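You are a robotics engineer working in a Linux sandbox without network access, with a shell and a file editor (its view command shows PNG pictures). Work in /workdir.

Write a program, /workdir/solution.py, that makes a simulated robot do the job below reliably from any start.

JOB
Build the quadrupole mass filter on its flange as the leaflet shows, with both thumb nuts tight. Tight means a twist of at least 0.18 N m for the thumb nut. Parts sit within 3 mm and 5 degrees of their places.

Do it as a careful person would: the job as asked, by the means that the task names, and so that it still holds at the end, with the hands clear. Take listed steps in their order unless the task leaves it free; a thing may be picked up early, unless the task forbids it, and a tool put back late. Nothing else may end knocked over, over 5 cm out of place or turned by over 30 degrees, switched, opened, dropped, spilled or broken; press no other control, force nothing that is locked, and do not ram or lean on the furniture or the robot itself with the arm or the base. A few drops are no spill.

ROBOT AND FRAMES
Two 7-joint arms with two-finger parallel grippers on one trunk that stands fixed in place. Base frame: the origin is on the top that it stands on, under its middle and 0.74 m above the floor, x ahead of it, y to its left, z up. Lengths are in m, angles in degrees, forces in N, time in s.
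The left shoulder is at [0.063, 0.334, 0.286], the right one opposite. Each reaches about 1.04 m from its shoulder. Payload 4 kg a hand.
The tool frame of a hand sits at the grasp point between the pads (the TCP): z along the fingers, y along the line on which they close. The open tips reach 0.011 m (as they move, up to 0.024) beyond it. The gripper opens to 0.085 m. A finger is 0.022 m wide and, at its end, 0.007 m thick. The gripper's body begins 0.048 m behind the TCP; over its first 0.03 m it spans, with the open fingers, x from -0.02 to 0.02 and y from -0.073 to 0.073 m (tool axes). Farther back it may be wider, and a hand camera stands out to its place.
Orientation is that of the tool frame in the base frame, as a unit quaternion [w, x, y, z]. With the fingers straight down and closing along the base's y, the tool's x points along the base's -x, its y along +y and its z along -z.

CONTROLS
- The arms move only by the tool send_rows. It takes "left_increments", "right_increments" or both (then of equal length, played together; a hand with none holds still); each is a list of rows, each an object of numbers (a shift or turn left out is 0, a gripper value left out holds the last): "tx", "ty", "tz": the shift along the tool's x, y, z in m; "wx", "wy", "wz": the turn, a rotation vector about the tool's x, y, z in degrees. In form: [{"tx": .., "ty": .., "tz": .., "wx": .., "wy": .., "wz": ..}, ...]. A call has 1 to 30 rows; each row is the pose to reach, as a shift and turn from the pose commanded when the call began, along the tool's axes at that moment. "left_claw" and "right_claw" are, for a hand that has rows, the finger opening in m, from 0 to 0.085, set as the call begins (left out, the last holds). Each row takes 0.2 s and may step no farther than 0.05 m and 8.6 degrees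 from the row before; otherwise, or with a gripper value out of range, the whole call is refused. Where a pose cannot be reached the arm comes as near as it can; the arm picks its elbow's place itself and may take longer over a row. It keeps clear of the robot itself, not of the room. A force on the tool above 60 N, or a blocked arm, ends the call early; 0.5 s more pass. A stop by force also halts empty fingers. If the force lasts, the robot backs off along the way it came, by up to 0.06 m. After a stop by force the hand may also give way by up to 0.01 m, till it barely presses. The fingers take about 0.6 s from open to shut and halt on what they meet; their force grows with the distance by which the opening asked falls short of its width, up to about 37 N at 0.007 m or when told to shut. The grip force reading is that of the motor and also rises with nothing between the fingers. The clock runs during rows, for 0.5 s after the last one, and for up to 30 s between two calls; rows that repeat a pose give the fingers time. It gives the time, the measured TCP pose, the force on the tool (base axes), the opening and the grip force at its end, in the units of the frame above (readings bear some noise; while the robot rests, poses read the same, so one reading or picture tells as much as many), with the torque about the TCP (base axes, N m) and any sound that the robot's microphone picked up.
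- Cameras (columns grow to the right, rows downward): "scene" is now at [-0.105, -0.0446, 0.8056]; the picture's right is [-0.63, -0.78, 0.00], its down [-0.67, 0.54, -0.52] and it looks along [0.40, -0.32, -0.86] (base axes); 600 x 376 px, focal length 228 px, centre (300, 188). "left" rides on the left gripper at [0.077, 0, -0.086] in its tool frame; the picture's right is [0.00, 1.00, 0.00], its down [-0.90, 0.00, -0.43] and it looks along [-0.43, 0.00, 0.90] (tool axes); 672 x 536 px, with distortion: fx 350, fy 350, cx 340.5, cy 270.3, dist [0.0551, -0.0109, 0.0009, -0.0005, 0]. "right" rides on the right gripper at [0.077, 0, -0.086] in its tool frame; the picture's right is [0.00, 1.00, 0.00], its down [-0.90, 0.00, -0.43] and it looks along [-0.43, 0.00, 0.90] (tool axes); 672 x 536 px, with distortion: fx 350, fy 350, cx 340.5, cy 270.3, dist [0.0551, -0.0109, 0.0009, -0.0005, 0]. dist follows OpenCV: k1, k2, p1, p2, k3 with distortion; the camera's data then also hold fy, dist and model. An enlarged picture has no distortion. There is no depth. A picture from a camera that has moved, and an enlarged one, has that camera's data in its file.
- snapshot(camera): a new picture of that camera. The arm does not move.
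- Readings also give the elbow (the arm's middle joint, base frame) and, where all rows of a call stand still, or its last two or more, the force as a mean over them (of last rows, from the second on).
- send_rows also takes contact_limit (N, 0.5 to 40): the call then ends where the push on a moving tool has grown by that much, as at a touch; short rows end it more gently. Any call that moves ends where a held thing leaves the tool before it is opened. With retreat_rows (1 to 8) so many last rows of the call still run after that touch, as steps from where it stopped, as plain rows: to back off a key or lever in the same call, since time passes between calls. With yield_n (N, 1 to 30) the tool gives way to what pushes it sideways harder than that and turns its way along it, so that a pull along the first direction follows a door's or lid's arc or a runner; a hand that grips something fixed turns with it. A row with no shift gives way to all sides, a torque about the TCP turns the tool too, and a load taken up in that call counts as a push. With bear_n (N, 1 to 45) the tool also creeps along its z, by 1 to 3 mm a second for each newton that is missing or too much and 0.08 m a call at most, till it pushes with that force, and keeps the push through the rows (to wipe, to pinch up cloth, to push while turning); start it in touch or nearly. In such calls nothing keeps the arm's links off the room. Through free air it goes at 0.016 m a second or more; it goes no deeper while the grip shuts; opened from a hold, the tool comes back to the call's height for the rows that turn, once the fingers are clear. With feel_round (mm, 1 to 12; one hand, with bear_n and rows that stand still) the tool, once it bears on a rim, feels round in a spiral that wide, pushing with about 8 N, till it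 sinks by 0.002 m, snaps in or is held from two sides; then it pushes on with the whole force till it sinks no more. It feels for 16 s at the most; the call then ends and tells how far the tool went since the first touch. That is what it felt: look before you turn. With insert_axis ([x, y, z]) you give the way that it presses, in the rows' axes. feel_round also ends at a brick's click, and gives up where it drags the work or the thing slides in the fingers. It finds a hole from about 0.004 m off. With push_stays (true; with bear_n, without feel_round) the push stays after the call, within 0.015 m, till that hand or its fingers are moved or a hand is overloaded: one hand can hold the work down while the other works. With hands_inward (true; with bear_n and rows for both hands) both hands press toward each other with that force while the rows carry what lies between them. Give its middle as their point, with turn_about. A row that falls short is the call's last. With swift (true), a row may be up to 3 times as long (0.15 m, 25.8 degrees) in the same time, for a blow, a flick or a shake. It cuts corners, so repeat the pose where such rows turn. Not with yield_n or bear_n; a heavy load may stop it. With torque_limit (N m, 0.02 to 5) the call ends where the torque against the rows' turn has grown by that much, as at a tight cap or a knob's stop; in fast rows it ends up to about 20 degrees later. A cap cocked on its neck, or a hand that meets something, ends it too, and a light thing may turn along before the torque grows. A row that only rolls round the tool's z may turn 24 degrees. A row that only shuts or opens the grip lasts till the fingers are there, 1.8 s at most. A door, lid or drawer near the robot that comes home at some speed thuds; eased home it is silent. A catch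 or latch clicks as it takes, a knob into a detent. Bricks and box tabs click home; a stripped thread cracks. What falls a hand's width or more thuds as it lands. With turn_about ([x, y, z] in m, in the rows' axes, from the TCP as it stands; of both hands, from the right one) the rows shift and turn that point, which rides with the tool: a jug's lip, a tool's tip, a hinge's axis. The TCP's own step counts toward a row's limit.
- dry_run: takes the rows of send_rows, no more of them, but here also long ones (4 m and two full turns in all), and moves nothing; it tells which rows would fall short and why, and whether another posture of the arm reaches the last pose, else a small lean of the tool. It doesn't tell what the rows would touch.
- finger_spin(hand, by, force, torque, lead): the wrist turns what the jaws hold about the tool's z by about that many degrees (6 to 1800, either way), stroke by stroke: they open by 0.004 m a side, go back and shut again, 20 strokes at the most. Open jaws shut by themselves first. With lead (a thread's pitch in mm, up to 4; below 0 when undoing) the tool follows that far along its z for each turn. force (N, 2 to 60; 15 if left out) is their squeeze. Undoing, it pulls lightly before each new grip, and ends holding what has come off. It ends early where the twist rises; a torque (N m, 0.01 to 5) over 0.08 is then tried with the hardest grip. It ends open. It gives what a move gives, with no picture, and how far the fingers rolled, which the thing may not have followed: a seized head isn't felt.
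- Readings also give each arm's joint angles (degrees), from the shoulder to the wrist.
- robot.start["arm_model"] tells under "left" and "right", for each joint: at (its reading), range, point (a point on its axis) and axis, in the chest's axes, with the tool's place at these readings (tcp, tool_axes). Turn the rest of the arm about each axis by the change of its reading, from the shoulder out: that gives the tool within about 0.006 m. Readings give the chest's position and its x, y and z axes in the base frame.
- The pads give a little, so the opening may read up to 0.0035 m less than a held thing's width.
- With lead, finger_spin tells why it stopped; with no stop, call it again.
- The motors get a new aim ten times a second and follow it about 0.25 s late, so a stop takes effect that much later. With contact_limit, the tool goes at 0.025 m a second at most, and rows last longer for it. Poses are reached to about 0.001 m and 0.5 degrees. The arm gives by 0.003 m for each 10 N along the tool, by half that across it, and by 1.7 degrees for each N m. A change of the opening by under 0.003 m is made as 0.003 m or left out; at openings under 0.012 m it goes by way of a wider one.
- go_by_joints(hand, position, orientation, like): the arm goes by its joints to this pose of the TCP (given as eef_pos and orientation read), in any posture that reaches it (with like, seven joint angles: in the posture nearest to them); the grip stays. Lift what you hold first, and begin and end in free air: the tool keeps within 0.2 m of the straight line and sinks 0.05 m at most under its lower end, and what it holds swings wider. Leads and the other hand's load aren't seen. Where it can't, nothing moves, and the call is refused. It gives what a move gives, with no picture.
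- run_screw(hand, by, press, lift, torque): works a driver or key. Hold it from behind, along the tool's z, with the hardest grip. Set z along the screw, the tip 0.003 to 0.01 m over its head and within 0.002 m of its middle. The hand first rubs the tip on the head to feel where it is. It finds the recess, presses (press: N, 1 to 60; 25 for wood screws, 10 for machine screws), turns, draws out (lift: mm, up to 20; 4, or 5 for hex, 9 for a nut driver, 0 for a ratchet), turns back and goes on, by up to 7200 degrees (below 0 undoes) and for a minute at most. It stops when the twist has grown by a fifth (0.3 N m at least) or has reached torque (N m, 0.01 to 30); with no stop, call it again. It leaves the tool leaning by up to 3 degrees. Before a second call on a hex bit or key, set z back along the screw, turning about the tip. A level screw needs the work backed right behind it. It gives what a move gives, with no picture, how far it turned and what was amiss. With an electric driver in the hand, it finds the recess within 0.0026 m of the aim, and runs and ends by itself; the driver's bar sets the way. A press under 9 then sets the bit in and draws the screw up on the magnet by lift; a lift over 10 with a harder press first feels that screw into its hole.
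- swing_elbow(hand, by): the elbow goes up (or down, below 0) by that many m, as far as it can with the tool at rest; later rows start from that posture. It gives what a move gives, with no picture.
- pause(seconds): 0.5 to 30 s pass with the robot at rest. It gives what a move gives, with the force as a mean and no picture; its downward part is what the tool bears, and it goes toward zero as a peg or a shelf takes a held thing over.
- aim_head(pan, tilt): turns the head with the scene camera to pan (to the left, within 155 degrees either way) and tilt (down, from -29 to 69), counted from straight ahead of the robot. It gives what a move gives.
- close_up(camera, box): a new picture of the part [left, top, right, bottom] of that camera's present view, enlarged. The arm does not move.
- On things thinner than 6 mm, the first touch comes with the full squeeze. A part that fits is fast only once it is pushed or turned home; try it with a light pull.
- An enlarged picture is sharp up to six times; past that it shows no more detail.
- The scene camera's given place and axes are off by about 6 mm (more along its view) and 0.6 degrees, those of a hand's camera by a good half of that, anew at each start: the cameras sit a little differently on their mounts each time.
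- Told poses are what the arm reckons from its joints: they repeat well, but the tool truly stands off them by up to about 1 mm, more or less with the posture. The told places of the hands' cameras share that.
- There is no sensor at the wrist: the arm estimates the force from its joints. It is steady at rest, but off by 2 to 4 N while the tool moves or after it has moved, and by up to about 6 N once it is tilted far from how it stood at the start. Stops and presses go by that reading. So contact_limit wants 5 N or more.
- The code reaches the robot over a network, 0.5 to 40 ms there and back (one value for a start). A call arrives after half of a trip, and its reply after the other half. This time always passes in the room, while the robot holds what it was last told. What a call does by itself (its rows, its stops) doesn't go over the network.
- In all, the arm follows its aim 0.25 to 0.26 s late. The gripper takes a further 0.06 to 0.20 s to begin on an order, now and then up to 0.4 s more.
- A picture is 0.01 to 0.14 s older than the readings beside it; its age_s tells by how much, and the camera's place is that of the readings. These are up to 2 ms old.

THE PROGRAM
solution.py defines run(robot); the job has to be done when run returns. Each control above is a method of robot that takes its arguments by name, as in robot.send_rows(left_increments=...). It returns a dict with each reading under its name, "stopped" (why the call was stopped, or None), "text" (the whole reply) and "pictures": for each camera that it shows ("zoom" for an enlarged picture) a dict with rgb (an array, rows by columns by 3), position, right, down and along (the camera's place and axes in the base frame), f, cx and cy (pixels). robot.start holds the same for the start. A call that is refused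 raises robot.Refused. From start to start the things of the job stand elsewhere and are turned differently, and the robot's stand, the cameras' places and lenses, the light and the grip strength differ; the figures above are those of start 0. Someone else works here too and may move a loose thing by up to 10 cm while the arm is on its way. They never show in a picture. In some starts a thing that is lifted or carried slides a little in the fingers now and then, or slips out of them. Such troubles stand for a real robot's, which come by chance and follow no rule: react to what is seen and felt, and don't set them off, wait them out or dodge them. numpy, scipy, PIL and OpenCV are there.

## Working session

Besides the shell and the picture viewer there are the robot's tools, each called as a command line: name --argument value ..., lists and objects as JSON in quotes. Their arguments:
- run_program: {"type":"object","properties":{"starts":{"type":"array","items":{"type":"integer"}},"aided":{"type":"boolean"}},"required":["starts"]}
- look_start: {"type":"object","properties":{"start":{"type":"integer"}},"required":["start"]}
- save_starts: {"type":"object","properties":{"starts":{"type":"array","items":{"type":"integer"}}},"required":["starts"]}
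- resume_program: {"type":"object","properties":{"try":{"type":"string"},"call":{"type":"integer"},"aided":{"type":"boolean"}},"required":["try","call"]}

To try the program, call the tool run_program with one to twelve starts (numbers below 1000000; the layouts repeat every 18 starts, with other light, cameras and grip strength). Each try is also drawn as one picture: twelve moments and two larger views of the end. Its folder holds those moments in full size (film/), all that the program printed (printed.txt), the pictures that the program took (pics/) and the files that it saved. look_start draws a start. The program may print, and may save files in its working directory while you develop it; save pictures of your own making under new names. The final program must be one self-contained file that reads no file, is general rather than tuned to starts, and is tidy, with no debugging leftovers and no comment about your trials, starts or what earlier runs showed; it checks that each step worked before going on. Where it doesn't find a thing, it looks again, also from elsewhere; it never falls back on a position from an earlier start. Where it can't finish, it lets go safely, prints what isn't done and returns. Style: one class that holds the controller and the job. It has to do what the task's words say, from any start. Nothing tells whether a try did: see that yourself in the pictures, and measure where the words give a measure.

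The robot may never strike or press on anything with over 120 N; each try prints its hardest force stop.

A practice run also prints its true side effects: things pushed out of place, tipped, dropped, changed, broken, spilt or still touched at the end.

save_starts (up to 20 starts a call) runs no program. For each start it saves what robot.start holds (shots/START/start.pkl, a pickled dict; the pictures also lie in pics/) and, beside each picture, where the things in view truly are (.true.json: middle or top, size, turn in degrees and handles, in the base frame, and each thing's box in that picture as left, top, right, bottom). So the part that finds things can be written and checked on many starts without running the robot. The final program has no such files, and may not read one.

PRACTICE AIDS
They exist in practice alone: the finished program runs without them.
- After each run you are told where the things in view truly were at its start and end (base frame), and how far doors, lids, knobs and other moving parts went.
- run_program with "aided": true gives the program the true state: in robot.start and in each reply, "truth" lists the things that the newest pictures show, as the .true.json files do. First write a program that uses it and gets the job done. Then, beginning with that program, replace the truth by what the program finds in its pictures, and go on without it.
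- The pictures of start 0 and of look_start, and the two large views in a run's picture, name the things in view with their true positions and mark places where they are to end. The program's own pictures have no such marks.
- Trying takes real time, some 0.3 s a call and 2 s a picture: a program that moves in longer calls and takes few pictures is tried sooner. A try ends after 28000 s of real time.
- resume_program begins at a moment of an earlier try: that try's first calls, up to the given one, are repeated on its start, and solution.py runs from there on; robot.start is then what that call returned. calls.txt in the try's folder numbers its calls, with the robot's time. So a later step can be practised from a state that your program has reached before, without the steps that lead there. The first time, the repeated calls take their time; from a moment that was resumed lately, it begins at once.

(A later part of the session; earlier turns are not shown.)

run_program --starts '[30,31,32,33,34,35,36,37,38,39,40,41]' --aided true

```text
start 30: the program ran to its end; ended at 1519 s after 1011 calls; force stops 0; side effects: none; picture: runs/028_start30/film.png
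truly, at the start (base frame, m): entrance lens middle [0.044, -0.216, 0.018], turned -2.0 degrees; white pole collar middle [0.151, -0.251, 0.021], turned -86.0 degrees; pink pole collar middle [0.177, -0.124, 0.022], turned -172.0 degrees; exit lens middle [0.046, -0.14, 0.02], turned -2.0 degrees; pole rod middle [0.587, -0.125, 0.058], turned -6.0 degrees; pole rod middle [0.631, -0.13, 0.058], turned -6.0 degrees; pole rod middle [0.675, -0.134, 0.058], turned -6.0 degrees; pole rod middle [0.718, -0.139, 0.058], turned -6.0 degrees; long sleeve middle [0.581, -0.18, 0.04], turned -6.0 degrees; short spacer middle [0.641, -0.158, 0.016], turned 9.0 degrees; long sleeve middle [0.712, -0.195, 0.04], turned -6.0 degrees; short spacer middle [0.683, -0.193, 0.016], turned -44.0 degrees; thumb nut middle [0.6, -0.235, 0.016], turned -6.0 degrees; thumb nut middle [0.681, -0.244, 0.016], turned -6.0 degrees; quadrupole leaflet middle [0.688, 0.069, 0.133], turned 13.0 degrees; pole board middle [0.647, -0.188, 0.019], turned -6.0 degrees
truly, at the end (base frame, m): entrance lens middle [0.12, -0.197, 0.029], turned 5.0 degrees; white pole collar middle [0.151, -0.251, 0.021], turned -86.0 degrees; pink pole collar middle [0.177, -0.124, 0.022], turned -172.0 degrees; exit lens middle [0.046, -0.14, 0.02], turned -2.0 degrees; pole rod middle [0.587, -0.125, 0.058], turned -6.0 degrees; pole rod middle [0.631, -0.13, 0.058], turned -6.0 degrees; pole rod middle [0.675, -0.134, 0.058], turned -6.0 degrees; pole rod middle [0.718, -0.139, 0.058], turned -6.0 degrees; long sleeve middle [0.581, -0.18, 0.04], turned -6.0 degrees; short spacer middle [0.641, -0.158, 0.016], turned 9.0 degrees; long sleeve middle [0.712, -0.195, 0.04], turned -6.0 degrees; short spacer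 middle [0.683, -0.193, 0.016], turned -44.0 degrees; thumb nut middle [0.6, -0.235, 0.016], turned -6.0 degrees; thumb nut middle [0.681, -0.244, 0.016], turned -6.0 degrees; blue lab t-shirt middle [0.267, 0.042, 0.044], its own corners (two of the hem, then the upper outer ends) [[0.276, -0.052, 0.004], [0.248, 0.052, 0.002], [0.396, -0.039, 0.012], [0.208, -0.027, 0.001]], the middle of its top edge [0.3, 0.152, 0.004], 12% lying open
Setback: the entrance lens slipped out of the fingers.
Setback: there is no way to take the entrance lens.
Setback: the entrance lens is not where it was seen.
Setback: no entrance lens is to be seen.
Setback: no entrance lens is to be seen.
Setback: the left arm was held up on its way.
Setback: no entrance lens is to be seen.
Setback: the entrance lens is not where it was seen.
Setback: no entrance lens is to be seen.
Setback: no entrance lens is to be seen.
Setback: no entrance lens is to be seen.
Setback: no entrance lens is to be seen.
Setback: the entrance lens is not where it was seen.
Setback: no entrance lens is to be seen.
Setback: no entrance lens is to be seen.
Setback: no entrance lens is to be seen.
Not finished: the entrance lens is not in its seat. Still to do: entrance lens, white collar, sleeve, sleeve, pink collar, rod, rod, rod, rod, spacer, spacer, exit lens, nut, nut, tightening the nuts.

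start 31: the program ran to its end; ended at 1027 s after 541 calls; force stops 0; side effects: none; picture: runs/028_start31/film.png
truly, at the start (base frame, m): entrance lens middle [0.049, -0.235, 0.018], turned 0.0 degrees; white pole collar middle [0.177, -0.256, 0.022], turned 54.0 degrees; pink pole collar middle [0.169, -0.159, 0.022], turned 0.0 degrees; exit lens middle [0.049, -0.159, 0.02], turned 0.0 degrees; pole rod middle [0.581, -0.128, 0.058], turned 3.0 degrees; pole rod middle [0.625, -0.126, 0.058], turned 3.0 degrees; pole rod middle [0.669, -0.123, 0.058], turned 3.0 degrees; pole rod middle [0.713, -0.121, 0.058], turned 3.0 degrees; long sleeve middle [0.584, -0.184, 0.04], turned 3.0 degrees; short spacer middle [0.659, -0.184, 0.016], turned 70.0 degrees; long sleeve middle [0.716, -0.176, 0.04], turned 3.0 degrees; short spacer middle [0.656, -0.227, 0.016], turned 45.0 degrees; thumb nut middle [0.612, -0.235, 0.016], turned 3.0 degrees; thumb nut middle [0.694, -0.23, 0.016], turned 3.0 degrees; quadrupole leaflet middle [0.643, 0.099, 0.133], turned -3.0 degrees; pole board middle [0.65, -0.18, 0.019], turned 3.0 degrees
truly, at the end (base frame, m): entrance lens middle [0.38, -0.19, 0.025], turned 0.0 degrees; white pole collar middle [0.38, -0.19, 0.035], turned 180.0 degrees; pink pole collar middle [0.38, -0.19, 0.113], turned 0.0 degrees; exit lens middle [0.381, -0.19, 0.137], turned 180.0 degrees; pole rod middle [0.388, -0.183, 0.081], turned -12.0 degrees; pole rod middle [0.388, -0.199, 0.081], turned -13.0 degrees; pole rod middle [0.372, -0.182, 0.081], turned 18.0 degrees; pole rod middle [0.372, -0.198, 0.081], turned -34.0 degrees; long sleeve middle [0.346, -0.19, 0.075], turned -10.0 degrees; short spacer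 middle [0.415, -0.19, 0.126], turned 53.0 degrees; long sleeve middle [0.414, -0.191, 0.075], turned -22.0 degrees; short spacer middle [0.347, -0.19, 0.126], turned 59.0 degrees; thumb nut middle [0.346, -0.19, 0.144], turned -36.0 degrees; thumb nut middle [0.414, -0.19, 0.144], turned -50.0 degrees; blue lab t-shirt middle [0.267, 0.042, 0.044], its own corners (two of the hem, then the upper outer ends) [[0.276, -0.052, 0.004], [0.248, 0.052, 0.002], [0.396, -0.039, 0.012], [0.208, -0.027, 0.001]], the middle of its top edge [0.3, 0.152, 0.004], 12% lying open
The mass filter is built, and both thumb nuts are tight.

start 32: the program ran to its end; ended at 1037 s after 581 calls; force stops 0; side effects: none; picture: runs/028_start32/film.png
truly, at the start (base frame, m): entrance lens middle [0.054, -0.21, 0.018], turned -7.0 degrees; white pole collar middle [0.189, -0.239, 0.024], turned 42.0 degrees; pink pole collar middle [0.161, -0.123, 0.021], turned -86.0 degrees; exit lens middle [0.063, -0.135, 0.02], turned -7.0 degrees; pole rod middle [0.58, -0.127, 0.058], turned -2.0 degrees; pole rod middle [0.624, -0.128, 0.058], turned -2.0 degrees; pole rod middle [0.668, -0.129, 0.058], turned -2.0 degrees; pole rod middle [0.712, -0.131, 0.058], turned -2.0 degrees; long sleeve middle [0.578, -0.183, 0.04], turned -2.0 degrees; short spacer middle [0.622, -0.165, 0.016], turned 44.0 degrees; long sleeve middle [0.71, -0.187, 0.04], turned -2.0 degrees; short spacer middle [0.591, -0.155, 0.016], turned -78.0 degrees; thumb nut middle [0.622, -0.223, 0.016], turned -61.0 degrees; thumb nut middle [0.695, -0.256, 0.016], turned 42.0 degrees; quadrupole leaflet middle [0.638, 0.095, 0.133], turned -5.0 degrees; pole board middle [0.644, -0.185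, 0.019], turned -2.0 degrees
truly, at the end (base frame, m): entrance lens middle [0.38, -0.19, 0.025], turned 0.0 degrees; white pole collar middle [0.381, -0.19, 0.035], turned -180.0 degrees; pink pole collar middle [0.38, -0.19, 0.113], turned 180.0 degrees; exit lens middle [0.381, -0.191, 0.137], turned 0.0 degrees; pole rod middle [0.388, -0.199, 0.081], turned 11.0 degrees; pole rod middle [0.373, -0.182, 0.081], turned -3.0 degrees; pole rod middle [0.389, -0.182, 0.081], turned -34.0 degrees; pole rod middle [0.373, -0.198, 0.081], turned -35.0 degrees; long sleeve middle [0.346, -0.19, 0.075], turned 0.0 degrees; short spacer middle [0.346, -0.19, 0.126], turned -28.0 degrees; long sleeve middle [0.414, -0.19, 0.075], turned -29.0 degrees; short spacer middle [0.414, -0.19, 0.126], turned -156.0 degrees; thumb nut middle [0.414, -0.19, 0.144], turned -99.0 degrees; thumb nut middle [0.346, -0.19, 0.144], turned 7.0 degrees; blue lab t-shirt middle [0.267, 0.042, 0.044], its own corners (two of the hem, then the upper outer ends) [[0.276, -0.052, 0.004], [0.248, 0.052, 0.002], [0.396, -0.038, 0.012], [0.208, -0.027, 0.001]], the middle of its top edge [0.3, 0.153, 0.004], 12% lying open
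The mass filter is built, and both thumb nuts are tight.

start 33: the program ran to its end; ended at 1049 s after 568 calls; force stops 0; side effects: none; picture: runs/028_start33/film.png
truly, at the start (base frame, m): entrance lens middle [0.049, -0.217, 0.018], turned -8.0 degrees; white pole collar middle [0.168, -0.233, 0.024], turned -8.0 degrees; pink pole collar middle [0.166, -0.174, 0.022], turned 172.0 degrees; exit lens middle [0.059, -0.141, 0.02], turned -8.0 degrees; pole rod middle [0.582, -0.136, 0.058], turned 3.0 degrees; pole rod middle [0.626, -0.134, 0.058], turned 3.0 degrees; pole rod middle [0.67, -0.131, 0.058], turned 3.0 degrees; pole rod middle [0.714, -0.129, 0.058], turned 3.0 degrees; long sleeve middle [0.585, -0.192, 0.04], turned 3.0 degrees; short spacer middle [0.647, -0.257, 0.016], turned 120.0 degrees; long sleeve middle [0.716, -0.185, 0.04], turned 3.0 degrees; short spacer middle [0.633, -0.205, 0.016], turned 96.0 degrees; thumb nut middle [0.578, -0.23, 0.016], turned -126.0 degrees; thumb nut middle [0.694, -0.238, 0.016], turned 3.0 degrees; quadrupole leaflet middle [0.73, 0.023, 0.133], turned -1.0 degrees; pole board middle [0.651, -0.188, 0.019], turned 3.0 degrees
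truly, at the end (base frame, m): entrance lens middle [0.381, -0.191, 0.025], turned 0.0 degrees; white pole collar middle [0.381, -0.191, 0.035], turned 0.0 degrees; pink pole collar middle [0.381, -0.19, 0.113], turned -180.0 degrees; exit lens middle [0.381, -0.191, 0.137], turned 0.0 degrees; pole rod middle [0.388, -0.183, 0.081], turned -10.0 degrees; pole rod middle [0.389, -0.199, 0.081], turned -9.0 degrees; pole rod middle [0.372, -0.183, 0.081], turned 18.0 degrees; pole rod middle [0.373, -0.198, 0.081], turned -11.0 degrees; long sleeve middle [0.347, -0.191, 0.075], turned -9.0 degrees; short spacer middle [0.347, -0.191, 0.126], turned 105.0 degrees; long sleeve middle [0.415, -0.19, 0.075], turned -26.0 degrees; short spacer middle [0.415, -0.19, 0.126], turned -170.0 degrees; thumb nut middle [0.414, -0.19, 0.144], turned 155.0 degrees; thumb nut middle [0.346, -0.191, 0.144], turned -46.0 degrees; blue lab t-shirt middle [0.267, 0.042, 0.044], its own corners (two of the hem, then the upper outer ends) [[0.276, -0.052, 0.004], [0.248, 0.052, 0.002], [0.396, -0.039, 0.012], [0.208, -0.027, 0.001]], the middle of its top edge [0.3, 0.152, 0.004], 12% lying open
Setback: the spacer cannot be made out between the fingers.
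The mass filter is built, and both thumb nuts are tight.

start 34: the program ran to its end; ended at 1131 s after 637 calls; force stops 0; side effects: none; picture: runs/028_start34/film.png
truly, at the start (base frame, m): entrance lens middle [0.045, -0.209, 0.018], turned 4.0 degrees; white pole collar middle [0.165, -0.2, 0.024], turned 4.0 degrees; pink pole collar middle [0.159, -0.125, 0.022], turned 4.0 degrees; exit lens middle [0.039, -0.134, 0.02], turned 4.0 degrees; pole rod middle [0.584, -0.137, 0.058], turned 1.0 degrees; pole rod middle [0.628, -0.137, 0.058], turned 1.0 degrees; pole rod middle [0.672, -0.136, 0.058], turned 1.0 degrees; pole rod middle [0.716, -0.135, 0.058], turned 1.0 degrees; long sleeve middle [0.585, -0.193, 0.04], turned 1.0 degrees; short spacer middle [0.655, -0.251, 0.016], turned 149.0 degrees; long sleeve middle [0.717, -0.191, 0.04], turned 1.0 degrees; short spacer middle [0.691, -0.221, 0.016], turned -64.0 degrees; thumb nut middle [0.629, -0.193, 0.016], turned 13.0 degrees; thumb nut middle [0.606, -0.248, 0.016], turned -35.0 degrees; quadrupole leaflet middle [0.665, 0.054, 0.133], turned -15.0 degrees; pole board middle [0.651, -0.192, 0.019], turned 1.0 degrees
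truly, at the end (base frame, m): entrance lens middle [0.38, -0.19, 0.025], turned 0.0 degrees; white pole collar middle [0.38, -0.191, 0.035], turned 0.0 degrees; pink pole collar middle [0.38, -0.19, 0.113], turned 0.0 degrees; exit lens middle [0.381, -0.191, 0.137], turned 180.0 degrees; pole rod middle [0.388, -0.182, 0.081], turned -11.0 degrees; pole rod middle [0.388, -0.198, 0.081], turned 19.0 degrees; pole rod middle [0.372, -0.182, 0.081], turned -5.0 degrees; pole rod middle [0.372, -0.198, 0.081], turned 145.0 degrees; long sleeve middle [0.346, -0.19, 0.075], turned -13.0 degrees; short spacer middle [0.414, -0.19, 0.126], turned 151.0 degrees; long sleeve middle [0.414, -0.19, 0.075], turned -11.0 degrees; short spacer middle [0.346, -0.19, 0.126], turned -81.0 degrees; thumb nut middle [0.346, -0.19, 0.144], turned -59.0 degrees; thumb nut middle [0.414, -0.19, 0.144], turned -63.0 degrees; blue lab t-shirt middle [0.267, 0.042, 0.044], its own corners (two of the hem, then the upper outer ends) [[0.276, -0.052, 0.004], [0.248, 0.052, 0.002], [0.396, -0.039, 0.012], [0.208, -0.027, 0.001]], the middle of its top edge [0.3, 0.152, 0.004], 12% lying open
Setback: the pink collar slipped out of the fingers.
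Setback: the rod slipped out of the fingers.
Setback: the rod cannot be brought to the flange.
The mass filter is built, and both thumb nuts are tight.

start 35: the program ran to its end; ended at 1021 s after 549 calls; force stops 0; side effects: none; picture: runs/028_start35/film.png
truly, at the start (base frame, m): entrance lens middle [0.05, -0.228, 0.018], turned 0.0 degrees; white pole collar middle [0.191, -0.261, 0.022], turned 37.0 degrees; pink pole collar middle [0.17, -0.152, 0.022], turned 0.0 degrees; exit lens middle [0.05, -0.152, 0.02], turned 0.0 degrees; pole rod middle [0.581, -0.143, 0.058], turned -9.0 degrees; pole rod middle [0.625, -0.15, 0.058], turned -9.0 degrees; pole rod middle [0.668, -0.157, 0.058], turned -9.0 degrees; pole rod middle [0.711, -0.165, 0.058], turned -9.0 degrees; long sleeve middle [0.572, -0.199, 0.04], turned -9.0 degrees; short spacer middle [0.7, -0.246, 0.016], turned -8.0 degrees; long sleeve middle [0.702, -0.22, 0.04], turned -9.0 degrees; short spacer middle [0.659, -0.213, 0.016], turned -9.0 degrees; thumb nut middle [0.589, -0.254, 0.016], turned -9.0 degrees; thumb nut middle [0.652, -0.244, 0.016], turned 79.0 degrees; quadrupole leaflet middle [0.65, 0.094, 0.133], turned 2.0 degrees; pole board middle [0.637, -0.209, 0.019], turned -9.0 degrees
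truly, at the end (base frame, m): entrance lens middle [0.38, -0.19, 0.025], turned 0.0 degrees; white pole collar middle [0.38, -0.19, 0.035], turned 180.0 degrees; pink pole collar middle [0.38, -0.19, 0.113], turned 0.0 degrees; exit lens middle [0.38, -0.19, 0.137], turned 180.0 degrees; pole rod middle [0.388, -0.198, 0.081], turned 6.0 degrees; pole rod middle [0.372, -0.182, 0.081], turned -7.0 degrees; pole rod middle [0.388, -0.182, 0.081], turned -37.0 degrees; pole rod middle [0.372, -0.198, 0.081], turned -36.0 degrees; long sleeve middle [0.346, -0.19, 0.075], turned -8.0 degrees; short spacer middle [0.346, -0.19, 0.126], turned -55.0 degrees; long sleeve middle [0.414, -0.19, 0.075], turned 9.0 degrees; short spacer middle [0.414, -0.19, 0.126], turned -68.0 degrees; thumb nut middle [0.346, -0.19, 0.144], turned -52.0 degrees; thumb nut middle [0.414, -0.19, 0.144], turned -6.0 degrees; blue lab t-shirt middle [0.267, 0.042, 0.044], its own corners (two of the hem, then the upper outer ends) [[0.276, -0.052, 0.004], [0.248, 0.052, 0.002], [0.396, -0.038, 0.012], [0.208, -0.027, 0.001]], the middle of its top edge [0.3, 0.153, 0.004], 12% lying open
The mass filter is built, and both thumb nuts are tight.

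start 36: the program ran to its end; ended at 1054 s after 547 calls; force stops 0; side effects: none; picture: runs/028_start36/film.png
truly, at the start (base frame, m): entrance lens middle [0.038, -0.2, 0.018], turned -4.0 degrees; white pole collar middle [0.159, -0.225, 0.024], turned -173.0 degrees; pink pole collar middle [0.163, -0.133, 0.022], turned -4.0 degrees; exit lens middle [0.043, -0.124, 0.02], turned -4.0 degrees; pole rod middle [0.601, -0.121, 0.058], turned -12.0 degrees; pole rod middle [0.644, -0.13, 0.058], turned -12.0 degrees; pole rod middle [0.687, -0.139, 0.058], turned -12.0 degrees; pole rod middle [0.73, -0.149, 0.058], turned -12.0 degrees; long sleeve middle [0.589, -0.176, 0.04], turned -12.0 degrees; short spacer middle [0.651, -0.18, 0.016], turned 15.0 degrees; long sleeve middle [0.718, -0.203, 0.04], turned -12.0 degrees; short spacer middle [0.62, -0.224, 0.016], turned -159.0 degrees; thumb nut middle [0.584, -0.21, 0.016], turned 80.0 degrees; thumb nut middle [0.674, -0.229, 0.016], turned -6.0 degrees; quadrupole leaflet middle [0.637, 0.151, 0.133], turned -13.0 degrees; pole board middle [0.654, -0.19, 0.019], turned -12.0 degrees
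truly, at the end (base frame, m): entrance lens middle [0.381, -0.19, 0.025], turned 0.0 degrees; white pole collar middle [0.381, -0.191, 0.035], turned 180.0 degrees; pink pole collar middle [0.38, -0.191, 0.113], turned 0.0 degrees; exit lens middle [0.381, -0.19, 0.137], turned 0.0 degrees; pole rod middle [0.388, -0.199, 0.081], turned -10.0 degrees; pole rod middle [0.372, -0.183, 0.081], turned -1.0 degrees; pole rod middle [0.388, -0.183, 0.081], turned -27.0 degrees; pole rod middle [0.372, -0.199, 0.081], turned -34.0 degrees; long sleeve middle [0.346, -0.19, 0.075], turned -8.0 degrees; short spacer middle [0.414, -0.19, 0.126], turned -17.0 degrees; long sleeve middle [0.414, -0.191, 0.075], turned 6.0 degrees; short spacer middle [0.346, -0.19, 0.126], turned -143.0 degrees; thumb nut middle [0.346, -0.19, 0.144], turned 9.0 degrees; thumb nut middle [0.414, -0.19, 0.144], turned -88.0 degrees; blue lab t-shirt middle [0.267, 0.042, 0.044], its own corners (two of the hem, then the upper outer ends) [[0.276, -0.052, 0.004], [0.248, 0.052, 0.002], [0.396, -0.038, 0.012], [0.208, -0.027, 0.001]], the middle of its top edge [0.3, 0.153, 0.004], 12% lying open; quadrupole leaflet middle [0.637, 0.151, 0.133], turned -13.0 degrees
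The mass filter is built, and both thumb nuts are tight.

start 37: the program ran to its end; ended at 1024 s after 536 calls; force stops 0; side effects: none; picture: runs/028_start37/film.png
truly, at the start (base frame, m): entrance lens middle [0.155, -0.205, 0.018], turned -14.0 degrees; white pole collar middle [0.239, -0.246, 0.024], turned 13.0 degrees; pink pole collar middle [0.29, -0.161, 0.022], turned -14.0 degrees; exit lens middle [0.174, -0.132, 0.02], turned -14.0 degrees; pole rod middle [0.672, -0.136, 0.058], turned 1.0 degrees; pole rod middle [0.716, -0.136, 0.058], turned 1.0 degrees; pole rod middle [0.76, -0.135, 0.058], turned 1.0 degrees; pole rod middle [0.804, -0.135, 0.058], turned 1.0 degrees; long sleeve middle [0.672, -0.192, 0.04], turned 1.0 degrees; short spacer middle [0.769, -0.2, 0.016], turned -140.0 degrees; long sleeve middle [0.804, -0.191, 0.04], turned 1.0 degrees; short spacer middle [0.815, -0.235, 0.016], turned -69.0 degrees; thumb nut middle [0.698, -0.244, 0.016], turned 1.0 degrees; thumb nut middle [0.78, -0.243, 0.016], turned 1.0 degrees; blue lab t-shirt middle [0.367, 0.042, 0.044], its own corners (two of the hem, then the upper outer ends) [[0.376, -0.052, 0.004], [0.348, 0.052, 0.002], [0.496, -0.038, 0.012], [0.308, -0.027, 0.001]], the middle of its top edge [0.4, 0.153, 0.004], 12% lying open; quadrupole flange middle [0.48, -0.19, 0.077], turned 0.0 degrees
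truly, at the end (base frame, m): entrance lens middle [0.481, -0.19, 0.025], turned 0.0 degrees; white pole collar middle [0.48, -0.19, 0.035], turned 180.0 degrees; pink pole collar middle [0.48, -0.19, 0.113], turned 0.0 degrees; exit lens middle [0.481, -0.19, 0.137], turned 0.0 degrees; pole rod middle [0.472, -0.182, 0.081], turned 3.0 degrees; pole rod middle [0.487, -0.182, 0.081], turned 12.0 degrees; pole rod middle [0.488, -0.198, 0.081], turned -41.0 degrees; pole rod middle [0.472, -0.198, 0.081], turned -11.0 degrees; long sleeve middle [0.446, -0.19, 0.075], turned -25.0 degrees; long sleeve middle [0.514, -0.19, 0.075], turned -13.0 degrees; short spacer middle [0.446, -0.19, 0.126], turned -67.0 degrees; thumb nut middle [0.446, -0.19, 0.144], turned -50.0 degrees; thumb nut middle [0.514, -0.19, 0.144], turned -50.0 degrees; blue lab t-shirt middle [0.367, 0.042, 0.044], its own corners (two of the hem, then the upper outer ends) [[0.376, -0.052, 0.004], [0.348, 0.052, 0.002], [0.496, -0.038, 0.012], [0.308, -0.027, 0.001]], the middle of its top edge [0.4, 0.153, 0.004], 12% lying open
Setback: the rod slipped out of the fingers.
The mass filter is built, and both thumb nuts are tight.

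start 38: the program ran to its end; ended at 1071 s after 560 calls; force stops 0; side effects: none; picture: runs/028_start38/film.png
truly, at the start (base frame, m): entrance lens middle [0.065, -0.227, 0.018], turned 2.0 degrees; white pole collar middle [0.182, -0.213, 0.024], turned 175.0 degrees; pink pole collar middle [0.182, -0.147, 0.022], turned 2.0 degrees; exit lens middle [0.062, -0.151, 0.02], turned 2.0 degrees; pole rod middle [0.575, -0.166, 0.058], turned 8.0 degrees; pole rod middle [0.619, -0.159, 0.058], turned 8.0 degrees; pole rod middle [0.662, -0.153, 0.058], turned 8.0 degrees; pole rod middle [0.706, -0.146, 0.058], turned 8.0 degrees; long sleeve middle [0.583, -0.221, 0.04], turned 8.0 degrees; short spacer middle [0.656, -0.244, 0.016], turned -93.0 degrees; long sleeve middle [0.714, -0.202, 0.04], turned 8.0 degrees; short spacer middle [0.67, -0.208, 0.016], turned 8.0 degrees; thumb nut middle [0.6, -0.258, 0.016], turned 105.0 degrees; thumb nut middle [0.697, -0.257, 0.016], turned 8.0 degrees; quadrupole leaflet middle [0.656, 0.02, 0.133], turned -1.0 degrees; pole board middle [0.649, -0.211, 0.019], turned 8.0 degrees
truly, at the end (base frame, m): entrance lens middle [0.38, -0.19, 0.025], turned 0.0 degrees; white pole collar middle [0.38, -0.19, 0.035], turned 180.0 degrees; pink pole collar middle [0.38, -0.19, 0.113], turned -1.0 degrees; exit lens middle [0.38, -0.19, 0.137], turned 179.0 degrees; pole rod middle [0.388, -0.182, 0.081], turned -20.0 degrees; pole rod middle [0.372, -0.182, 0.081], turned 21.0 degrees; pole rod middle [0.388, -0.198, 0.081], turned 11.0 degrees; pole rod middle [0.372, -0.198, 0.081], turned -12.0 degrees; long sleeve middle [0.346, -0.19, 0.075], turned -22.0 degrees; short spacer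 middle [0.346, -0.19, 0.126], turned -60.0 degrees; long sleeve middle [0.414, -0.19, 0.075], turned 52.0 degrees; short spacer middle [0.414, -0.19, 0.126], turned 17.0 degrees; thumb nut middle [0.346, -0.19, 0.144], turned 58.0 degrees; thumb nut middle [0.414, -0.19, 0.144], turned -50.0 degrees; blue lab t-shirt middle [0.267, 0.042, 0.044], its own corners (two of the hem, then the upper outer ends) [[0.276, -0.052, 0.004], [0.248, 0.052, 0.002], [0.396, -0.038, 0.012], [0.208, -0.027, 0.001]], the middle of its top edge [0.3, 0.153, 0.004], 12% lying open
Setback: the white collar slipped out of the fingers.
The mass filter is built, and both thumb nuts are tight.

start 39: the program ran to its end; ended at 1040 s after 532 calls; force stops 0; side effects: none; picture: runs/028_start39/film.png
truly, at the start (base frame, m): entrance lens middle [0.056, -0.231, 0.018], turned -2.0 degrees; white pole collar middle [0.176, -0.234, 0.024], turned -2.0 degrees; pink pole collar middle [0.168, -0.171, 0.022], turned 176.0 degrees; exit lens middle [0.058, -0.155, 0.02], turned -2.0 degrees; pole rod middle [0.582, -0.142, 0.058], turned 5.0 degrees; pole rod middle [0.626, -0.138, 0.058], turned 5.0 degrees; pole rod middle [0.67, -0.134, 0.058], turned 5.0 degrees; pole rod middle [0.714, -0.131, 0.058], turned 5.0 degrees; long sleeve middle [0.587, -0.198, 0.04], turned 5.0 degrees; short spacer middle [0.615, -0.184, 0.016], turned 65.0 degrees; long sleeve middle [0.718, -0.186, 0.04], turned 5.0 degrees; short spacer middle [0.666, -0.184, 0.016], turned -77.0 degrees; thumb nut middle [0.646, -0.232, 0.016], turned 32.0 degrees; thumb nut middle [0.698, -0.24, 0.016], turned 5.0 degrees; quadrupole leaflet middle [0.74, 0.044, 0.133], turned 6.0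 degrees; quadrupole flange middle [0.38, -0.19, 0.077], turned 0.0 degrees
truly, at the end (base frame, m): entrance lens middle [0.38, -0.19, 0.025], turned 0.0 degrees; white pole collar middle [0.381, -0.19, 0.035], turned 0.0 degrees; pink pole collar middle [0.381, -0.19, 0.113], turned -179.0 degrees; exit lens middle [0.381, -0.19, 0.137], turned 0.0 degrees; pole rod middle [0.388, -0.182, 0.081], turned -11.0 degrees; pole rod middle [0.372, -0.182, 0.081], turned 20.0 degrees; pole rod middle [0.389, -0.198, 0.081], turned 0.0 degrees; pole rod middle [0.372, -0.198, 0.081], turned -35.0 degrees; long sleeve middle [0.346, -0.19, 0.075], turned -7.0 degrees; short spacer middle [0.347, -0.19, 0.126], turned 141.0 degrees; long sleeve middle [0.414, -0.189, 0.075], turned -23.0 degrees; short spacer middle [0.415, -0.19, 0.126], turned -29.0 degrees; thumb nut middle [0.414, -0.19, 0.144], turned -11.0 degrees; thumb nut middle [0.346, -0.19, 0.144], turned -21.0 degrees; blue lab t-shirt middle [0.267, 0.042, 0.044], its own corners (two of the hem, then the upper outer ends) [[0.276, -0.052, 0.004], [0.248, 0.052, 0.002], [0.396, -0.038, 0.012], [0.208, -0.027, 0.001]], the middle of its top edge [0.3, 0.153, 0.004], 12% lying open
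The mass filter is built, and both thumb nuts are tight.

start 40: the program ran to its end; ended at 1045 s after 526 calls; force stops 0; side effects: none; picture: runs/028_start40/film.png
truly, at the start (base frame, m): entrance lens middle [0.047, -0.225, 0.018], turned 2.0 degrees; white pole collar middle [0.167, -0.222, 0.024], turned 2.0 degrees; pink pole collar middle [0.165, -0.146, 0.022], turned 2.0 degrees; exit lens middle [0.045, -0.149, 0.02], turned 2.0 degrees; pole rod middle [0.597, -0.125, 0.058], turned -8.0 degrees; pole rod middle [0.64, -0.131, 0.058], turned -8.0 degrees; pole rod middle [0.684, -0.137, 0.058], turned -8.0 degrees; pole rod middle [0.727, -0.143, 0.058], turned -8.0 degrees; long sleeve middle [0.589, -0.18, 0.04], turned -8.0 degrees; short spacer middle [0.648, -0.162, 0.016], turned 80.0 degrees; long sleeve middle [0.72, -0.198, 0.04], turned -8.0 degrees; short spacer middle [0.648, -0.217, 0.016], turned 101.0 degrees; thumb nut middle [0.591, -0.22, 0.016], turned 32.0 degrees; thumb nut middle [0.688, -0.246, 0.016], turned -8.0 degrees; quadrupole leaflet middle [0.678, 0.034, 0.133], turned 1.0 degrees; quadrupole flange middle [0.38, -0.19, 0.077], turned 0.0 degrees
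truly, at the end (base frame, m): entrance lens middle [0.38, -0.19, 0.025], turned 0.0 degrees; white pole collar middle [0.38, -0.19, 0.035], turned 0.0 degrees; pink pole collar middle [0.381, -0.19, 0.113], turned 0.0 degrees; exit lens middle [0.381, -0.19, 0.137], turned 180.0 degrees; pole rod middle [0.388, -0.198, 0.081], turned 14.0 degrees; pole rod middle [0.389, -0.182, 0.081], turned -30.0 degrees; pole rod middle [0.373, -0.182, 0.081], turned -6.0 degrees; pole rod middle [0.372, -0.198, 0.081], turned -24.0 degrees; long sleeve middle [0.346, -0.19, 0.075], turned -22.0 degrees; short spacer middle [0.415, -0.19, 0.126], turned 16.0 degrees; long sleeve middle [0.415, -0.19, 0.075], turned -38.0 degrees; short spacer middle [0.347, -0.19, 0.126], turned 128.0 degrees; thumb nut middle [0.414, -0.19, 0.144], turned 4.0 degrees; thumb nut middle [0.346, -0.19, 0.144], turned -34.0 degrees; blue lab t-shirt middle [0.267, 0.042, 0.044], its own corners (two of the hem, then the upper outer ends) [[0.276, -0.052, 0.004], [0.248, 0.052, 0.002], [0.396, -0.038, 0.012], [0.208, -0.027, 0.001]], the middle of its top edge [0.3, 0.153, 0.004], 12% lying open
The mass filter is built, and both thumb nuts are tight.

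start 41: the program ran to its end; ended at 974 s after 536 calls; force stops 0; side effects: none; picture: runs/028_start41/film.png
truly, at the start (base frame, m): entrance lens middle [0.034, -0.205, 0.018], turned -8.0 degrees; white pole collar middle [0.161, -0.252, 0.022], turned 60.0 degrees; pink pole collar middle [0.175, -0.143, 0.022], turned -7.0 degrees; exit lens middle [0.044, -0.13, 0.02], turned -8.0 degrees; pole rod middle [0.577, -0.141, 0.058], turned 7.0 degrees; pole rod middle [0.621, -0.136, 0.058], turned 7.0 degrees; pole rod middle [0.665, -0.13, 0.058], turned 7.0 degrees; pole rod middle [0.708, -0.125, 0.058], turned 7.0 degrees; long sleeve middle [0.584, -0.197, 0.04], turned 7.0 degrees; short spacer middle [0.628, -0.191, 0.016], turned 7.0 degrees; long sleeve middle [0.715, -0.181, 0.04], turned 7.0 degrees; short spacer middle [0.6, -0.167, 0.016], turned -142.0 degrees; thumb nut middle [0.606, -0.25, 0.016], turned -178.0 degrees; thumb nut middle [0.672, -0.227, 0.016], turned 108.0 degrees; quadrupole leaflet middle [0.703, 0.08, 0.133], turned -7.0 degrees; pole board middle [0.65, -0.189, 0.019], turned 7.0 degrees
truly, at the end (base frame, m): entrance lens middle [0.381, -0.19, 0.026], turned 0.0 degrees; white pole collar middle [0.381, -0.19, 0.035], turned 180.0 degrees; pink pole collar middle [0.381, -0.19, 0.113], turned 0.0 degrees; exit lens middle [0.381, -0.189, 0.138], turned 0.0 degrees; pole rod middle [0.389, -0.182, 0.081], turned -24.0 degrees; pole rod middle [0.373, -0.182, 0.081], turned 19.0 degrees; pole rod middle [0.389, -0.198, 0.081], turned 12.0 degrees; pole rod middle [0.373, -0.198, 0.081], turned -12.0 degrees; long sleeve middle [0.346, -0.19, 0.075], turned -8.0 degrees; short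 spacer middle [0.347, -0.19, 0.127], turned -22.0 degrees; long sleeve middle [0.415, -0.19, 0.075], turned -38.0 degrees; short spacer middle [0.415, -0.19, 0.127], turned 145.0 degrees; thumb nut middle [0.346, -0.19, 0.145], turned -132.0 degrees; thumb nut middle [0.414, -0.19, 0.145], turned 138.0 degrees; blue lab t-shirt middle [0.267, 0.042, 0.044], its own corners (two of the hem, then the upper outer ends) [[0.276, -0.052, 0.004], [0.248, 0.052, 0.002], [0.396, -0.038, 0.012], [0.208, -0.027, 0.001]], the middle of its top edge [0.3, 0.153, 0.004], 12% lying open
The mass filter is built, and both thumb nuts are tight.
```

```bash
cd /workdir; for s in 41 40 39 31; do grep 'wring\|spin \(None\|[a-z]\)' runs/028_start$s/dev.txt | cut -c1-330; echo; done; grep -v 'in_reach\|measure_fl' runs/028_start30/dev.txt | cut -c1-220 | head -40; ls runs/028_start41
```

```text
 582.0 #444 spin None [0.3461, -0.1895, 0.1695] [-0.07, -0.1, 0.0]
 633.9 #445 spin None [0.3458, -0.1897, 0.1674] [0.09, 0.13, 0.1]
 694.1 #446 spin the twist at the wrist rose to the torque asked for [0.346, -0.1906, 0.1665] [-0.01, 0.12, 0.11]
 773.3 #483 spin None [0.414, -0.1899, 0.1698] [-0.03, -0.21, 0.15]
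 822.3 #484 spin None [0.414, -0.1904, 0.1689] [0.25, -0.14, 0.0]
 882.5 #485 spin the twist at the wrist rose to the torque asked for [0.414, -0.1904, 0.1682] [-0.02, -0.46, 0.04]
 944.6 #510 wring True 0.05/25.1 0.22/25.1 0.41/25.1 0.31/25.1 0.19/25.1 0.16/25.1 0.13/24.3 0.33/23.9 0.30/24.3 0.51/24.3 0.49/24.7 (0.1s)
 970.5 #534 wring True 0.27/24.7 0.23/24.7 0.26/24.7 0.35/24.7 0.44/24.7 0.52/25.1 0.41/25.1 0.38/25.1 0.25/25.1 0.22/24.7 0.18/24.3 0.53/24.3 0.62/24.3 0.35/24.7 0.51/25.1 (0.1s)

 582.8 #439 spin None [0.346, -0.1894, 0.1701] [-0.03, 0.09, -0.13]
 635.0 #440 spin None [0.3458, -0.1899, 0.1703] [0.23, 0.02, -0.06]
 695.5 #441 spin None [0.3459, -0.1898, 0.17] [-0.16, 0.3, -0.01]
 755.6 #442 spin the twist at the wrist rose to the torque asked for [0.3458, -0.1899, 0.1704] [-0.19, -0.16, -0.03]
 809.5 #478 spin None [0.4135, -0.1902, 0.1704] [0.01, 0.0, -0.18]
 859.9 #479 spin None [0.4134, -0.1897, 0.1706] [0.19, 0.32, 0.02]
 920.3 #480 spin None [0.4137, -0.19, 0.1708] [-0.13, 0.11, -0.13]
 980.7 #481 spin the twist at the wrist rose to the torque asked for [0.4139, -0.1904, 0.1711] [-0.09, 0.24, -0.08]
1017.4 #503 wring True 0.05/24.4 0.06/24.4 0.04/24.4 0.26/24.4 0.14/24.4 0.04/24.8 0.19/25.2 (0.0s)
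1041.4 #524 wring True 0.06/24.8 0.12/24.8 0.32/24.8 0.15/25.2 0.18/25.2 0.07/25.2 0.05/25.2 -0.06/24.8 0.02/23.9 0.15/24.4 0.25/24.4 0.08/24.8 (0.1s)

 586.8 #446 spin None [0.3466, -0.1897, 0.1688] [-0.26, 0.11, 0.02]
 638.6 #447 spin None [0.3462, -0.1904, 0.1673] [-0.56, 0.26, 0.06]
 698.9 #448 spin the twist at the wrist rose to the torque asked for [0.3466, -0.1899, 0.1663] [-0.49, 0.3, 0.09]
 803.1 #483 spin None [0.414, -0.1892, 0.1687] [-0.33, 0.39, 0.18]
 853.0 #484 spin None [0.4143, -0.189, 0.1684] [-0.2, 0.23, -0.12]
 912.9 #485 spin None [0.4147, -0.1896, 0.167] [-0.45, 0.35, -0.03]
 973.2 #486 spin the twist at the wrist rose to the torque asked for [0.4148, -0.1891, 0.1674] [-0.19, 0.21, -0.04]
1015.1 #512 wring True -0.06/25.2 -0.06/25.2 0.10/24.8 0.04/24.5 0.17/24.1 0.02/24.1 0.29/24.5 0.30/24.5 0.29/24.5 0.22/24.5 0.11/25.2 (0.1s)
1035.7 #530 wring True 0.07/25.2 0.06/25.2 0.12/25.2 -0.11/24.8 0.06/24.5 0.15/24.5 0.30/24.5 0.21/24.8 0.11/25.2 (0.1s)

 581.5 #453 spin None [0.3462, -0.1898, 0.1693] [0.18, 0.08, 0.0]
 633.6 #454 spin None [0.3463, -0.1896, 0.167] [0.2, -0.01, -0.03]
 694.1 #455 spin None [0.346, -0.1901, 0.1644] [0.21, -0.03, -0.1]
 792.4 #491 spin None [0.4141, -0.1894, 0.1714] [0.17, -0.11, -0.09]
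 842.1 #492 spin None [0.4145, -0.1901, 0.1697] [0.21, -0.03, 0.0]
 902.5 #493 spin None [0.414, -0.1896, 0.168] [0.21, 0.08, -0.12]
 962.8 #494 spin the twist at the wrist rose to the torque asked for [0.4148, -0.1894, 0.1674] [0.15, -0.06, -0.07]
1003.6 #522 wring True -0.07/24.0 -0.07/24.0 0.09/24.0 -0.06/24.0 0.10/24.0 0.08/24.0 0.07/24.0 0.11/24.0 0.09/24.3 0.10/24.3 0.28/24.3 0.06/24.3 0.33/24.3 0.41/25.1 (0.1s)
1023.2 #539 wring True 0.06/24.3 0.05/24.3 0.18/24.0 0.04/24.3 0.14/24.3 0.11/24.3 0.36/24.3 0.42/24.8 (0.0s)

  11.6 #8 find_leaflet [(array([686.3,  49.2, 138.7]), np.float64(12.763307280789611))] (3.6s)
  44.1 #29 calibrate right True mount [-1.1  3.   4.3] [0.1 0.1 0. ] flange [ 380.2 -189.7    1. ] y0.1 t0.1 (2.7s)
  67.7 #45 calibrate left True mount [ 4.8 -2.6  4.3] [-0.4 -0.1 -0.3] flange [ 380.9 -190.    -0.1] y-0.0 t0.1 (2.7s)
  67.7 #45 prepare {'lens board': [[102, -184, -2], [59, -206, 0]], 'pole board': [[631, -192, 1], [52, -198, 0]]} (18.9s)
  71.6 #48 survey pic10 at [ 631.1 -192.4    1.2] boards ['p']:  TRUE [  44 -216   18] t0 (2.6s)
  77.3 #51 survey pic11 at [ 102.1 -184.1   -2.9] boards ['p', 'l']: entr [  45 -216   16] t1 s0.94 TRUE [  44 -216   18] t0 (3.6s)
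  87.6 #60 approach left entrance lens [  45.1 -216.8   15.9] y-1.6 t0.7 lean 24 hold [33.   0.   0.7] open 52 pic12 sup 0.96 ERR [ 1.1 -0.8 -0.6] tt0 (1.9s)
  91.8 #63 take w 40.0 (0.0s)
  95.7 #66 let_go at 161.9 F [0.3, 1.8, 0.3]
  96.6 #67 RAISE in play RuntimeError('the entrance lens slipped out of the fingers')
 103.1 #72 survey pic13 at [ 228.7 -125.8  163. ] boards ['p', 'l']:  TRUE [ 120 -197   29] t133 (1.9s)
 106.4 #75 survey pic14 at [ 106.3 -179.4   -0. ] boards ['p', 'l']:  TRUE [ 120 -197   29] t133 (2.1s)
 109.8 #78 survey pic15 at [ 220. -150.    0.] boards ['p', 'l']:  TRUE [ 120 -197   29] t133 (2.1s)
 113.6 #81 survey pic16 at [220.  20.   0.] boards ['p', 'l']:  TRUE [ 120 -197   29] t133 (2.1s)
 117.7 #84 survey pic17 at [ 380. -150.    0.] boards ['p', 'l']:  TRUE [ 120 -197   29] t133 (2.5s)
 122.3 #87 survey pic18 at [  60. -150.    0.] boards ['p', 'l']:  TRUE [ 120 -197   29] t133 (4.2s)
 128.2 #90 survey pic19 at [ 220. -320.    0.] boards ['p', 'l']:  TRUE [ 120 -197   29] t133 (3.0s)
 133.8 #93 survey pic20 at [380.  20.   0.] boards ['p', 'l']:  TRUE [ 120 -197   29] t133 (3.3s)
 140.3 #96 survey pic21 at [ 380. -320.    0.] boards ['p', 'l']:  TRUE [ 120 -197   29] t133 (3.0s)
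 145.5 #99 survey pic22 at [  60. -320.    0.] boards ['p', 'l']: entr [ 121 -197   15] t41 s0.56 TRUE [ 120 -197   29] t133 (3.8s)
 150.6 #102 survey pic23 at [ 121.6 -197.3   15.3] boards ['p', 'l']: entr [ 120 -196   24] t40 s0.57 TRUE [ 120 -197   29] t133 (4.1s)
 157.7 #105 examine pic24 [ 120.9 -196.6   24.9] -> [ 120.6 -196.6   28.4] az101 t47.3 s0.81 ERR [ 0.6  0.4 -0.6] tt133 (0.4s)
 157.7 #105 approach NO WAY (1.8s)
 157.7 #105 RAISE in drag RuntimeError('there is no way to take the entrance lens')
 164.1 #109 survey pic25 at [ 120.8 -197.7   27.3] boards ['p', 'l']: entr [ 121 -197   25] t41 s0.55 TRUE [ 120 -197   29] t133 (3.8s)
 171.2 #112 examine pic26 [ 121.2 -197.3   25.2] -> [ 120.8 -197.1   28.5] az101 t47.3 s0.81 ERR [ 0.8 -0.1 -0.5] tt133 (0.4s)
 174.6 #115 survey pic27 at [ 106.3 -179.6   -0.7] boards ['p', 'l']:  TRUE [ 120 -197   29] t133 (4.1s)
 179.8 #118 survey pic28 at [  60. -150.    0.] boards ['p', 'l']:  TRUE [ 120 -197   29] t133 (4.1s)
 185.4 #121 survey pic29 at [ 220. -150.    0.] boards ['p', 'l']:  TRUE [ 120 -197   29] t133 (3.8s)
 190.9 #124 survey pic30 at [  60. -320.    0.] boards ['p', 'l']: entr [ 121 -190    9] t0 s0.59 TRUE [ 120 -197   29] t133 (3.7s)
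 198.5 #127 RAISE in approach RuntimeError('the entrance lens is not where it was seen')
 207.9 #140 survey pic32 at [ 121.5 -190.8    7.7] boards ['p', 'l']:  TRUE [ 120 -197   29] t133 (4.0s)
 213.4 #143 survey pic33 at [ 106.3 -179.9   -0.2] boards ['p', 'l']: entr [ 120 -197   17] t29 s0.57 TRUE [ 120 -197   29] t133 (3.8s)
 221.2 #146 examine pic34 [ 120.8 -197.6   17.9] ->  (0.2s)
 225.5 #149 survey pic35 at [  60. -150.    0.] boards ['p', 'l']:  TRUE [ 120 -197   29] t133 (1.9s)
 229.0 #152 survey pic36 at [ 220. -150.    0.] boards ['p', 'l']:  TRUE [ 120 -197   29] t133 (1.8s)
 233.0 #155 survey pic37 at [  60. -320.    0.] boards ['p', 'l']:  TRUE [ 120 -197   29] t133 (1.7s)
 236.2 #158 survey pic38 at [ 220. -320.    0.] boards ['p', 'l']:  TRUE [ 120 -197   29] t133 (1.7s)
 240.0 #161 survey pic39 at [220.  20.   0.] boards ['p', 'l']:  TRUE [ 120 -197   29] t133 (1.8s)
 243.7 #164 survey pic40 at [ 380. -150.    0.] boards ['p', 'l']:  TRUE [ 120 -197   29] t133 (1.6s)
calls.txt
dev.txt
film
film.png
pics
pics.pkl
printed.txt
solution.py
```

```bash
cd /workdir && sed -n 486,526p runs/028_start40/calls.txt | tr '\n' ';'; cat > solution.py <<'E'
import numpy as np
def run(robot):
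    r = robot.pause(seconds=.5)
    h = min(('left', 'right'), key=lambda h: r[h + '_gripper_width'])
    def go(deg, n=1):
        r = robot.send_rows(**{h + '_increments': [dict(wz=deg)] * 2})
        r = robot.pause(seconds=.5)
        t = robot.close_up(camera=h, box=[200, 300, 480, 523]).get('truth', [])
        near = sorted([x for x in t if 'nut' in x['name']], key=lambda x: np.hypot(*(np.array(x['centre'][:2]) - r[h + '_eef_pos'][:2])))[:1]
        fl = [x['yaw'] for x in t if 'exit' in x['name']]
        return '%.2f/%.1f/%s/%s' % (r[h + '_wrist_torque'][2], r[h + '_gripper_width'] * 1e3, near and near[0]['yaw'], fl and fl[0])
    print(h, r[h + '_gripper_force'], r[h + '_joint angles'], go(0))
    print('back', ' '.join(go(-2.5) for i in range(26)))
    print('forth', ' '.join(go(2.5) for i in range(34)))
    print([x for x in robot.snapshot(camera=h)['truth'] if 'nut' in x['name']])
E
```

```text
486 1000.3 s close_up;487 1000.5 s close_up;488 1000.6 s dry_run;489 1001.5 s send_rows;490 1001.6 s close_up;491 1001.8 s close_up;492 1001.9 s dry_run;493 1006.2 s send_rows;494 1008.4 s send_rows;495 1009.5 s send_rows;496 1010.6 s pause;497 1011.5 s send_rows;498 1012.4 s send_rows;499 1013.4 s send_rows;500 1014.3 s send_rows;501 1015.3 s send_rows;502 1016.2 s send_rows;503 1017.4 s send_rows;504 1017.4 s dry_run;505 1021.1 s send_rows;506 1021.1 s close_up;507 1021.4 s close_up;508 1021.5 s dry_run;509 1025.8 s send_rows;510 1028.0 s send_rows;511 1028.9 s send_rows;512 1029.9 s pause;513 1030.9 s send_rows;514 1031.8 s send_rows;515 1032.8 s send_rows;516 1033.7 s send_rows;517 1034.7 s send_rows;518 1035.6 s send_rows;519 1036.5 s send_rows;520 1037.5 s send_rows;521 1038.4 s send_rows;522 1039.4 s send_rows;523 1040.3 s send_rows;524 1041.4 s send_rows;525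 1042.6 s send_rows;526 1045.1 s send_rows;
```

resume_program --try "028_start40" --call 501 --aided true

```text
start 40: the program ran to its end; ended at 1139 s after 185 calls; force stops 0; side effects: wq nut1 is still touched; picture: runs/029_start40/film.png
truly, at the start (base frame, m): entrance lens middle [0.047, -0.225, 0.018], turned 2.0 degrees; white pole collar middle [0.167, -0.222, 0.024], turned 2.0 degrees; pink pole collar middle [0.165, -0.146, 0.022], turned 2.0 degrees; exit lens middle [0.045, -0.149, 0.02], turned 2.0 degrees; pole rod middle [0.597, -0.125, 0.058], turned -8.0 degrees; pole rod middle [0.64, -0.131, 0.058], turned -8.0 degrees; pole rod middle [0.684, -0.137, 0.058], turned -8.0 degrees; pole rod middle [0.727, -0.143, 0.058], turned -8.0 degrees; long sleeve middle [0.589, -0.18, 0.04], turned -8.0 degrees; short spacer middle [0.648, -0.162, 0.016], turned 80.0 degrees; long sleeve middle [0.72, -0.198, 0.04], turned -8.0 degrees; short spacer middle [0.648, -0.217, 0.016], turned 101.0 degrees; thumb nut middle [0.591, -0.22, 0.016], turned 32.0 degrees; thumb nut middle [0.688, -0.246, 0.016], turned -8.0 degrees; quadrupole leaflet middle [0.678, 0.034, 0.133], turned 1.0 degrees; quadrupole flange middle [0.38, -0.19, 0.077], turned 0.0 degrees
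truly, at the end (base frame, m): entrance lens middle [0.38, -0.19, 0.025], turned 0.0 degrees; white pole collar middle [0.38, -0.19, 0.035], turned 0.0 degrees; pink pole collar middle [0.381, -0.19, 0.113], turned 0.0 degrees; exit lens middle [0.381, -0.19, 0.137], turned 180.0 degrees; pole rod middle [0.388, -0.198, 0.081], turned 14.0 degrees; pole rod middle [0.389, -0.182, 0.081], turned -30.0 degrees; pole rod middle [0.373, -0.182, 0.081], turned -6.0 degrees; pole rod middle [0.372, -0.198, 0.081], turned -24.0 degrees; long sleeve middle [0.346, -0.19, 0.075], turned -22.0 degrees; short spacer middle [0.414, -0.19, 0.126], turned 16.0 degrees; long sleeve middle [0.415, -0.19, 0.075], turned -38.0 degrees; short spacer middle [0.347, -0.19, 0.126], turned 128.0 degrees; thumb nut middle [0.414, -0.19, 0.144], turned 15.0 degrees; thumb nut middle [0.346, -0.19, 0.144], turned -36.0 degrees; quadrupole flange middle [0.38, -0.19, 0.077], turned 0.0 degrees; blue lab t-shirt middle [0.267, 0.042, 0.044], its own corners (two of the hem, then the upper outer ends) [[0.276, -0.052, 0.004], [0.248, 0.052, 0.002], [0.396, -0.038, 0.012], [0.208, -0.027, 0.001]], the middle of its top edge [0.3, 0.153, 0.004], 12% lying open
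right 20.9 [45.2, 13.2, 23.0, 122.0, -6.9, 46.2, 44.0] 0.06/25.2/-34.0/180.0
back -0.06/25.2/-34.0/180.0 0.07/24.8/-34.0/180.0 0.09/24.8/-34.0/180.0 -0.07/24.4/-34.0/180.0 0.04/23.9/-33.0/180.0 -0.11/24.4/-33.0/180.0 -0.12/24.4/-31.0/180.0 -0.12/24.4/-28.0/180.0 -0.09/24.4/-26.0/180.0 -0.01/24.4/-23.0/180.0 -0.05/24.4/-21.0/180.0 -0.02/24.4/-18.0/180.0 -0.05/24.4/-16.0/180.0 0.04/24.4/-13.0/180.0 -0.04/24.4/-11.0/180.0 -0.01/24.4/-8.0/180.0 0.05/24.4/-6.0/180.0 0.01/24.4/-3.0/180.0 -0.04/24.4/-1.0/180.0 0.03/24.4/2.0/180.0 -0.01/24.4/4.0/180.0 0.01/24.4/7.0/180.0 -0.07/24.4/9.0/180.0 0.00/24.4/12.0/180.0 -0.08/24.4/14.0/180.0 -0.10/24.4/17.0/180.0
forth -0.10/24.4/15.0/180.0 -0.04/24.4/12.0/180.0 -0.07/24.4/10.0/180.0 -0.04/24.4/7.0/180.0 -0.02/24.4/5.0/180.0 -0.10/24.4/3.0/180.0 0.01/24.4/0.0/180.0 0.02/23.9/-2.0/180.0 0.06/23.9/-4.0/180.0 0.06/23.9/-7.0/180.0 0.04/23.9/-9.0/180.0 0.01/23.9/-12.0/180.0 0.09/23.9/-14.0/180.0 0.12/23.9/-16.0/180.0 0.13/23.9/-18.0/180.0 0.12/23.9/-20.0/180.0 0.19/24.4/-23.0/180.0 0.05/24.4/-25.0/180.0 0.01/24.4/-27.0/180.0 0.00/24.4/-29.0/180.0 0.12/24.4/-31.0/180.0 0.17/24.4/-33.0/180.0 0.09/24.8/-34.0/180.0 -0.02/24.8/-34.0/180.0 0.11/25.2/-35.0/180.0 -0.09/25.2/-35.0/180.0 0.17/25.2/-35.0/180.0 0.12/25.2/-35.0/180.0 0.02/25.2/-35.0/180.0 0.17/25.2/-36.0/180.0 0.07/25.2/-36.0/180.0 -0.07/25.2/-36.0/180.0 -0.10/24.8/-36.0/180.0 -0.08/24.8/-36.0/180.0
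[{'name': 'thumb nut', 'centre': [0.414, -0.19, 0.144], 'size': [0.025, 0.024, 0.015], 'yaw': 15.0, 'tilt': 0, 'foot_top_z': [0.137, 0.152]}, {'name': 'thumb nut', 'centre': [0.346, -0.19, 0.144], 'size': [0.025, 0.024, 0.015], 'yaw': -36.0, 'tilt': 0, 'foot_top_z': [0.137, 0.152]}]
```

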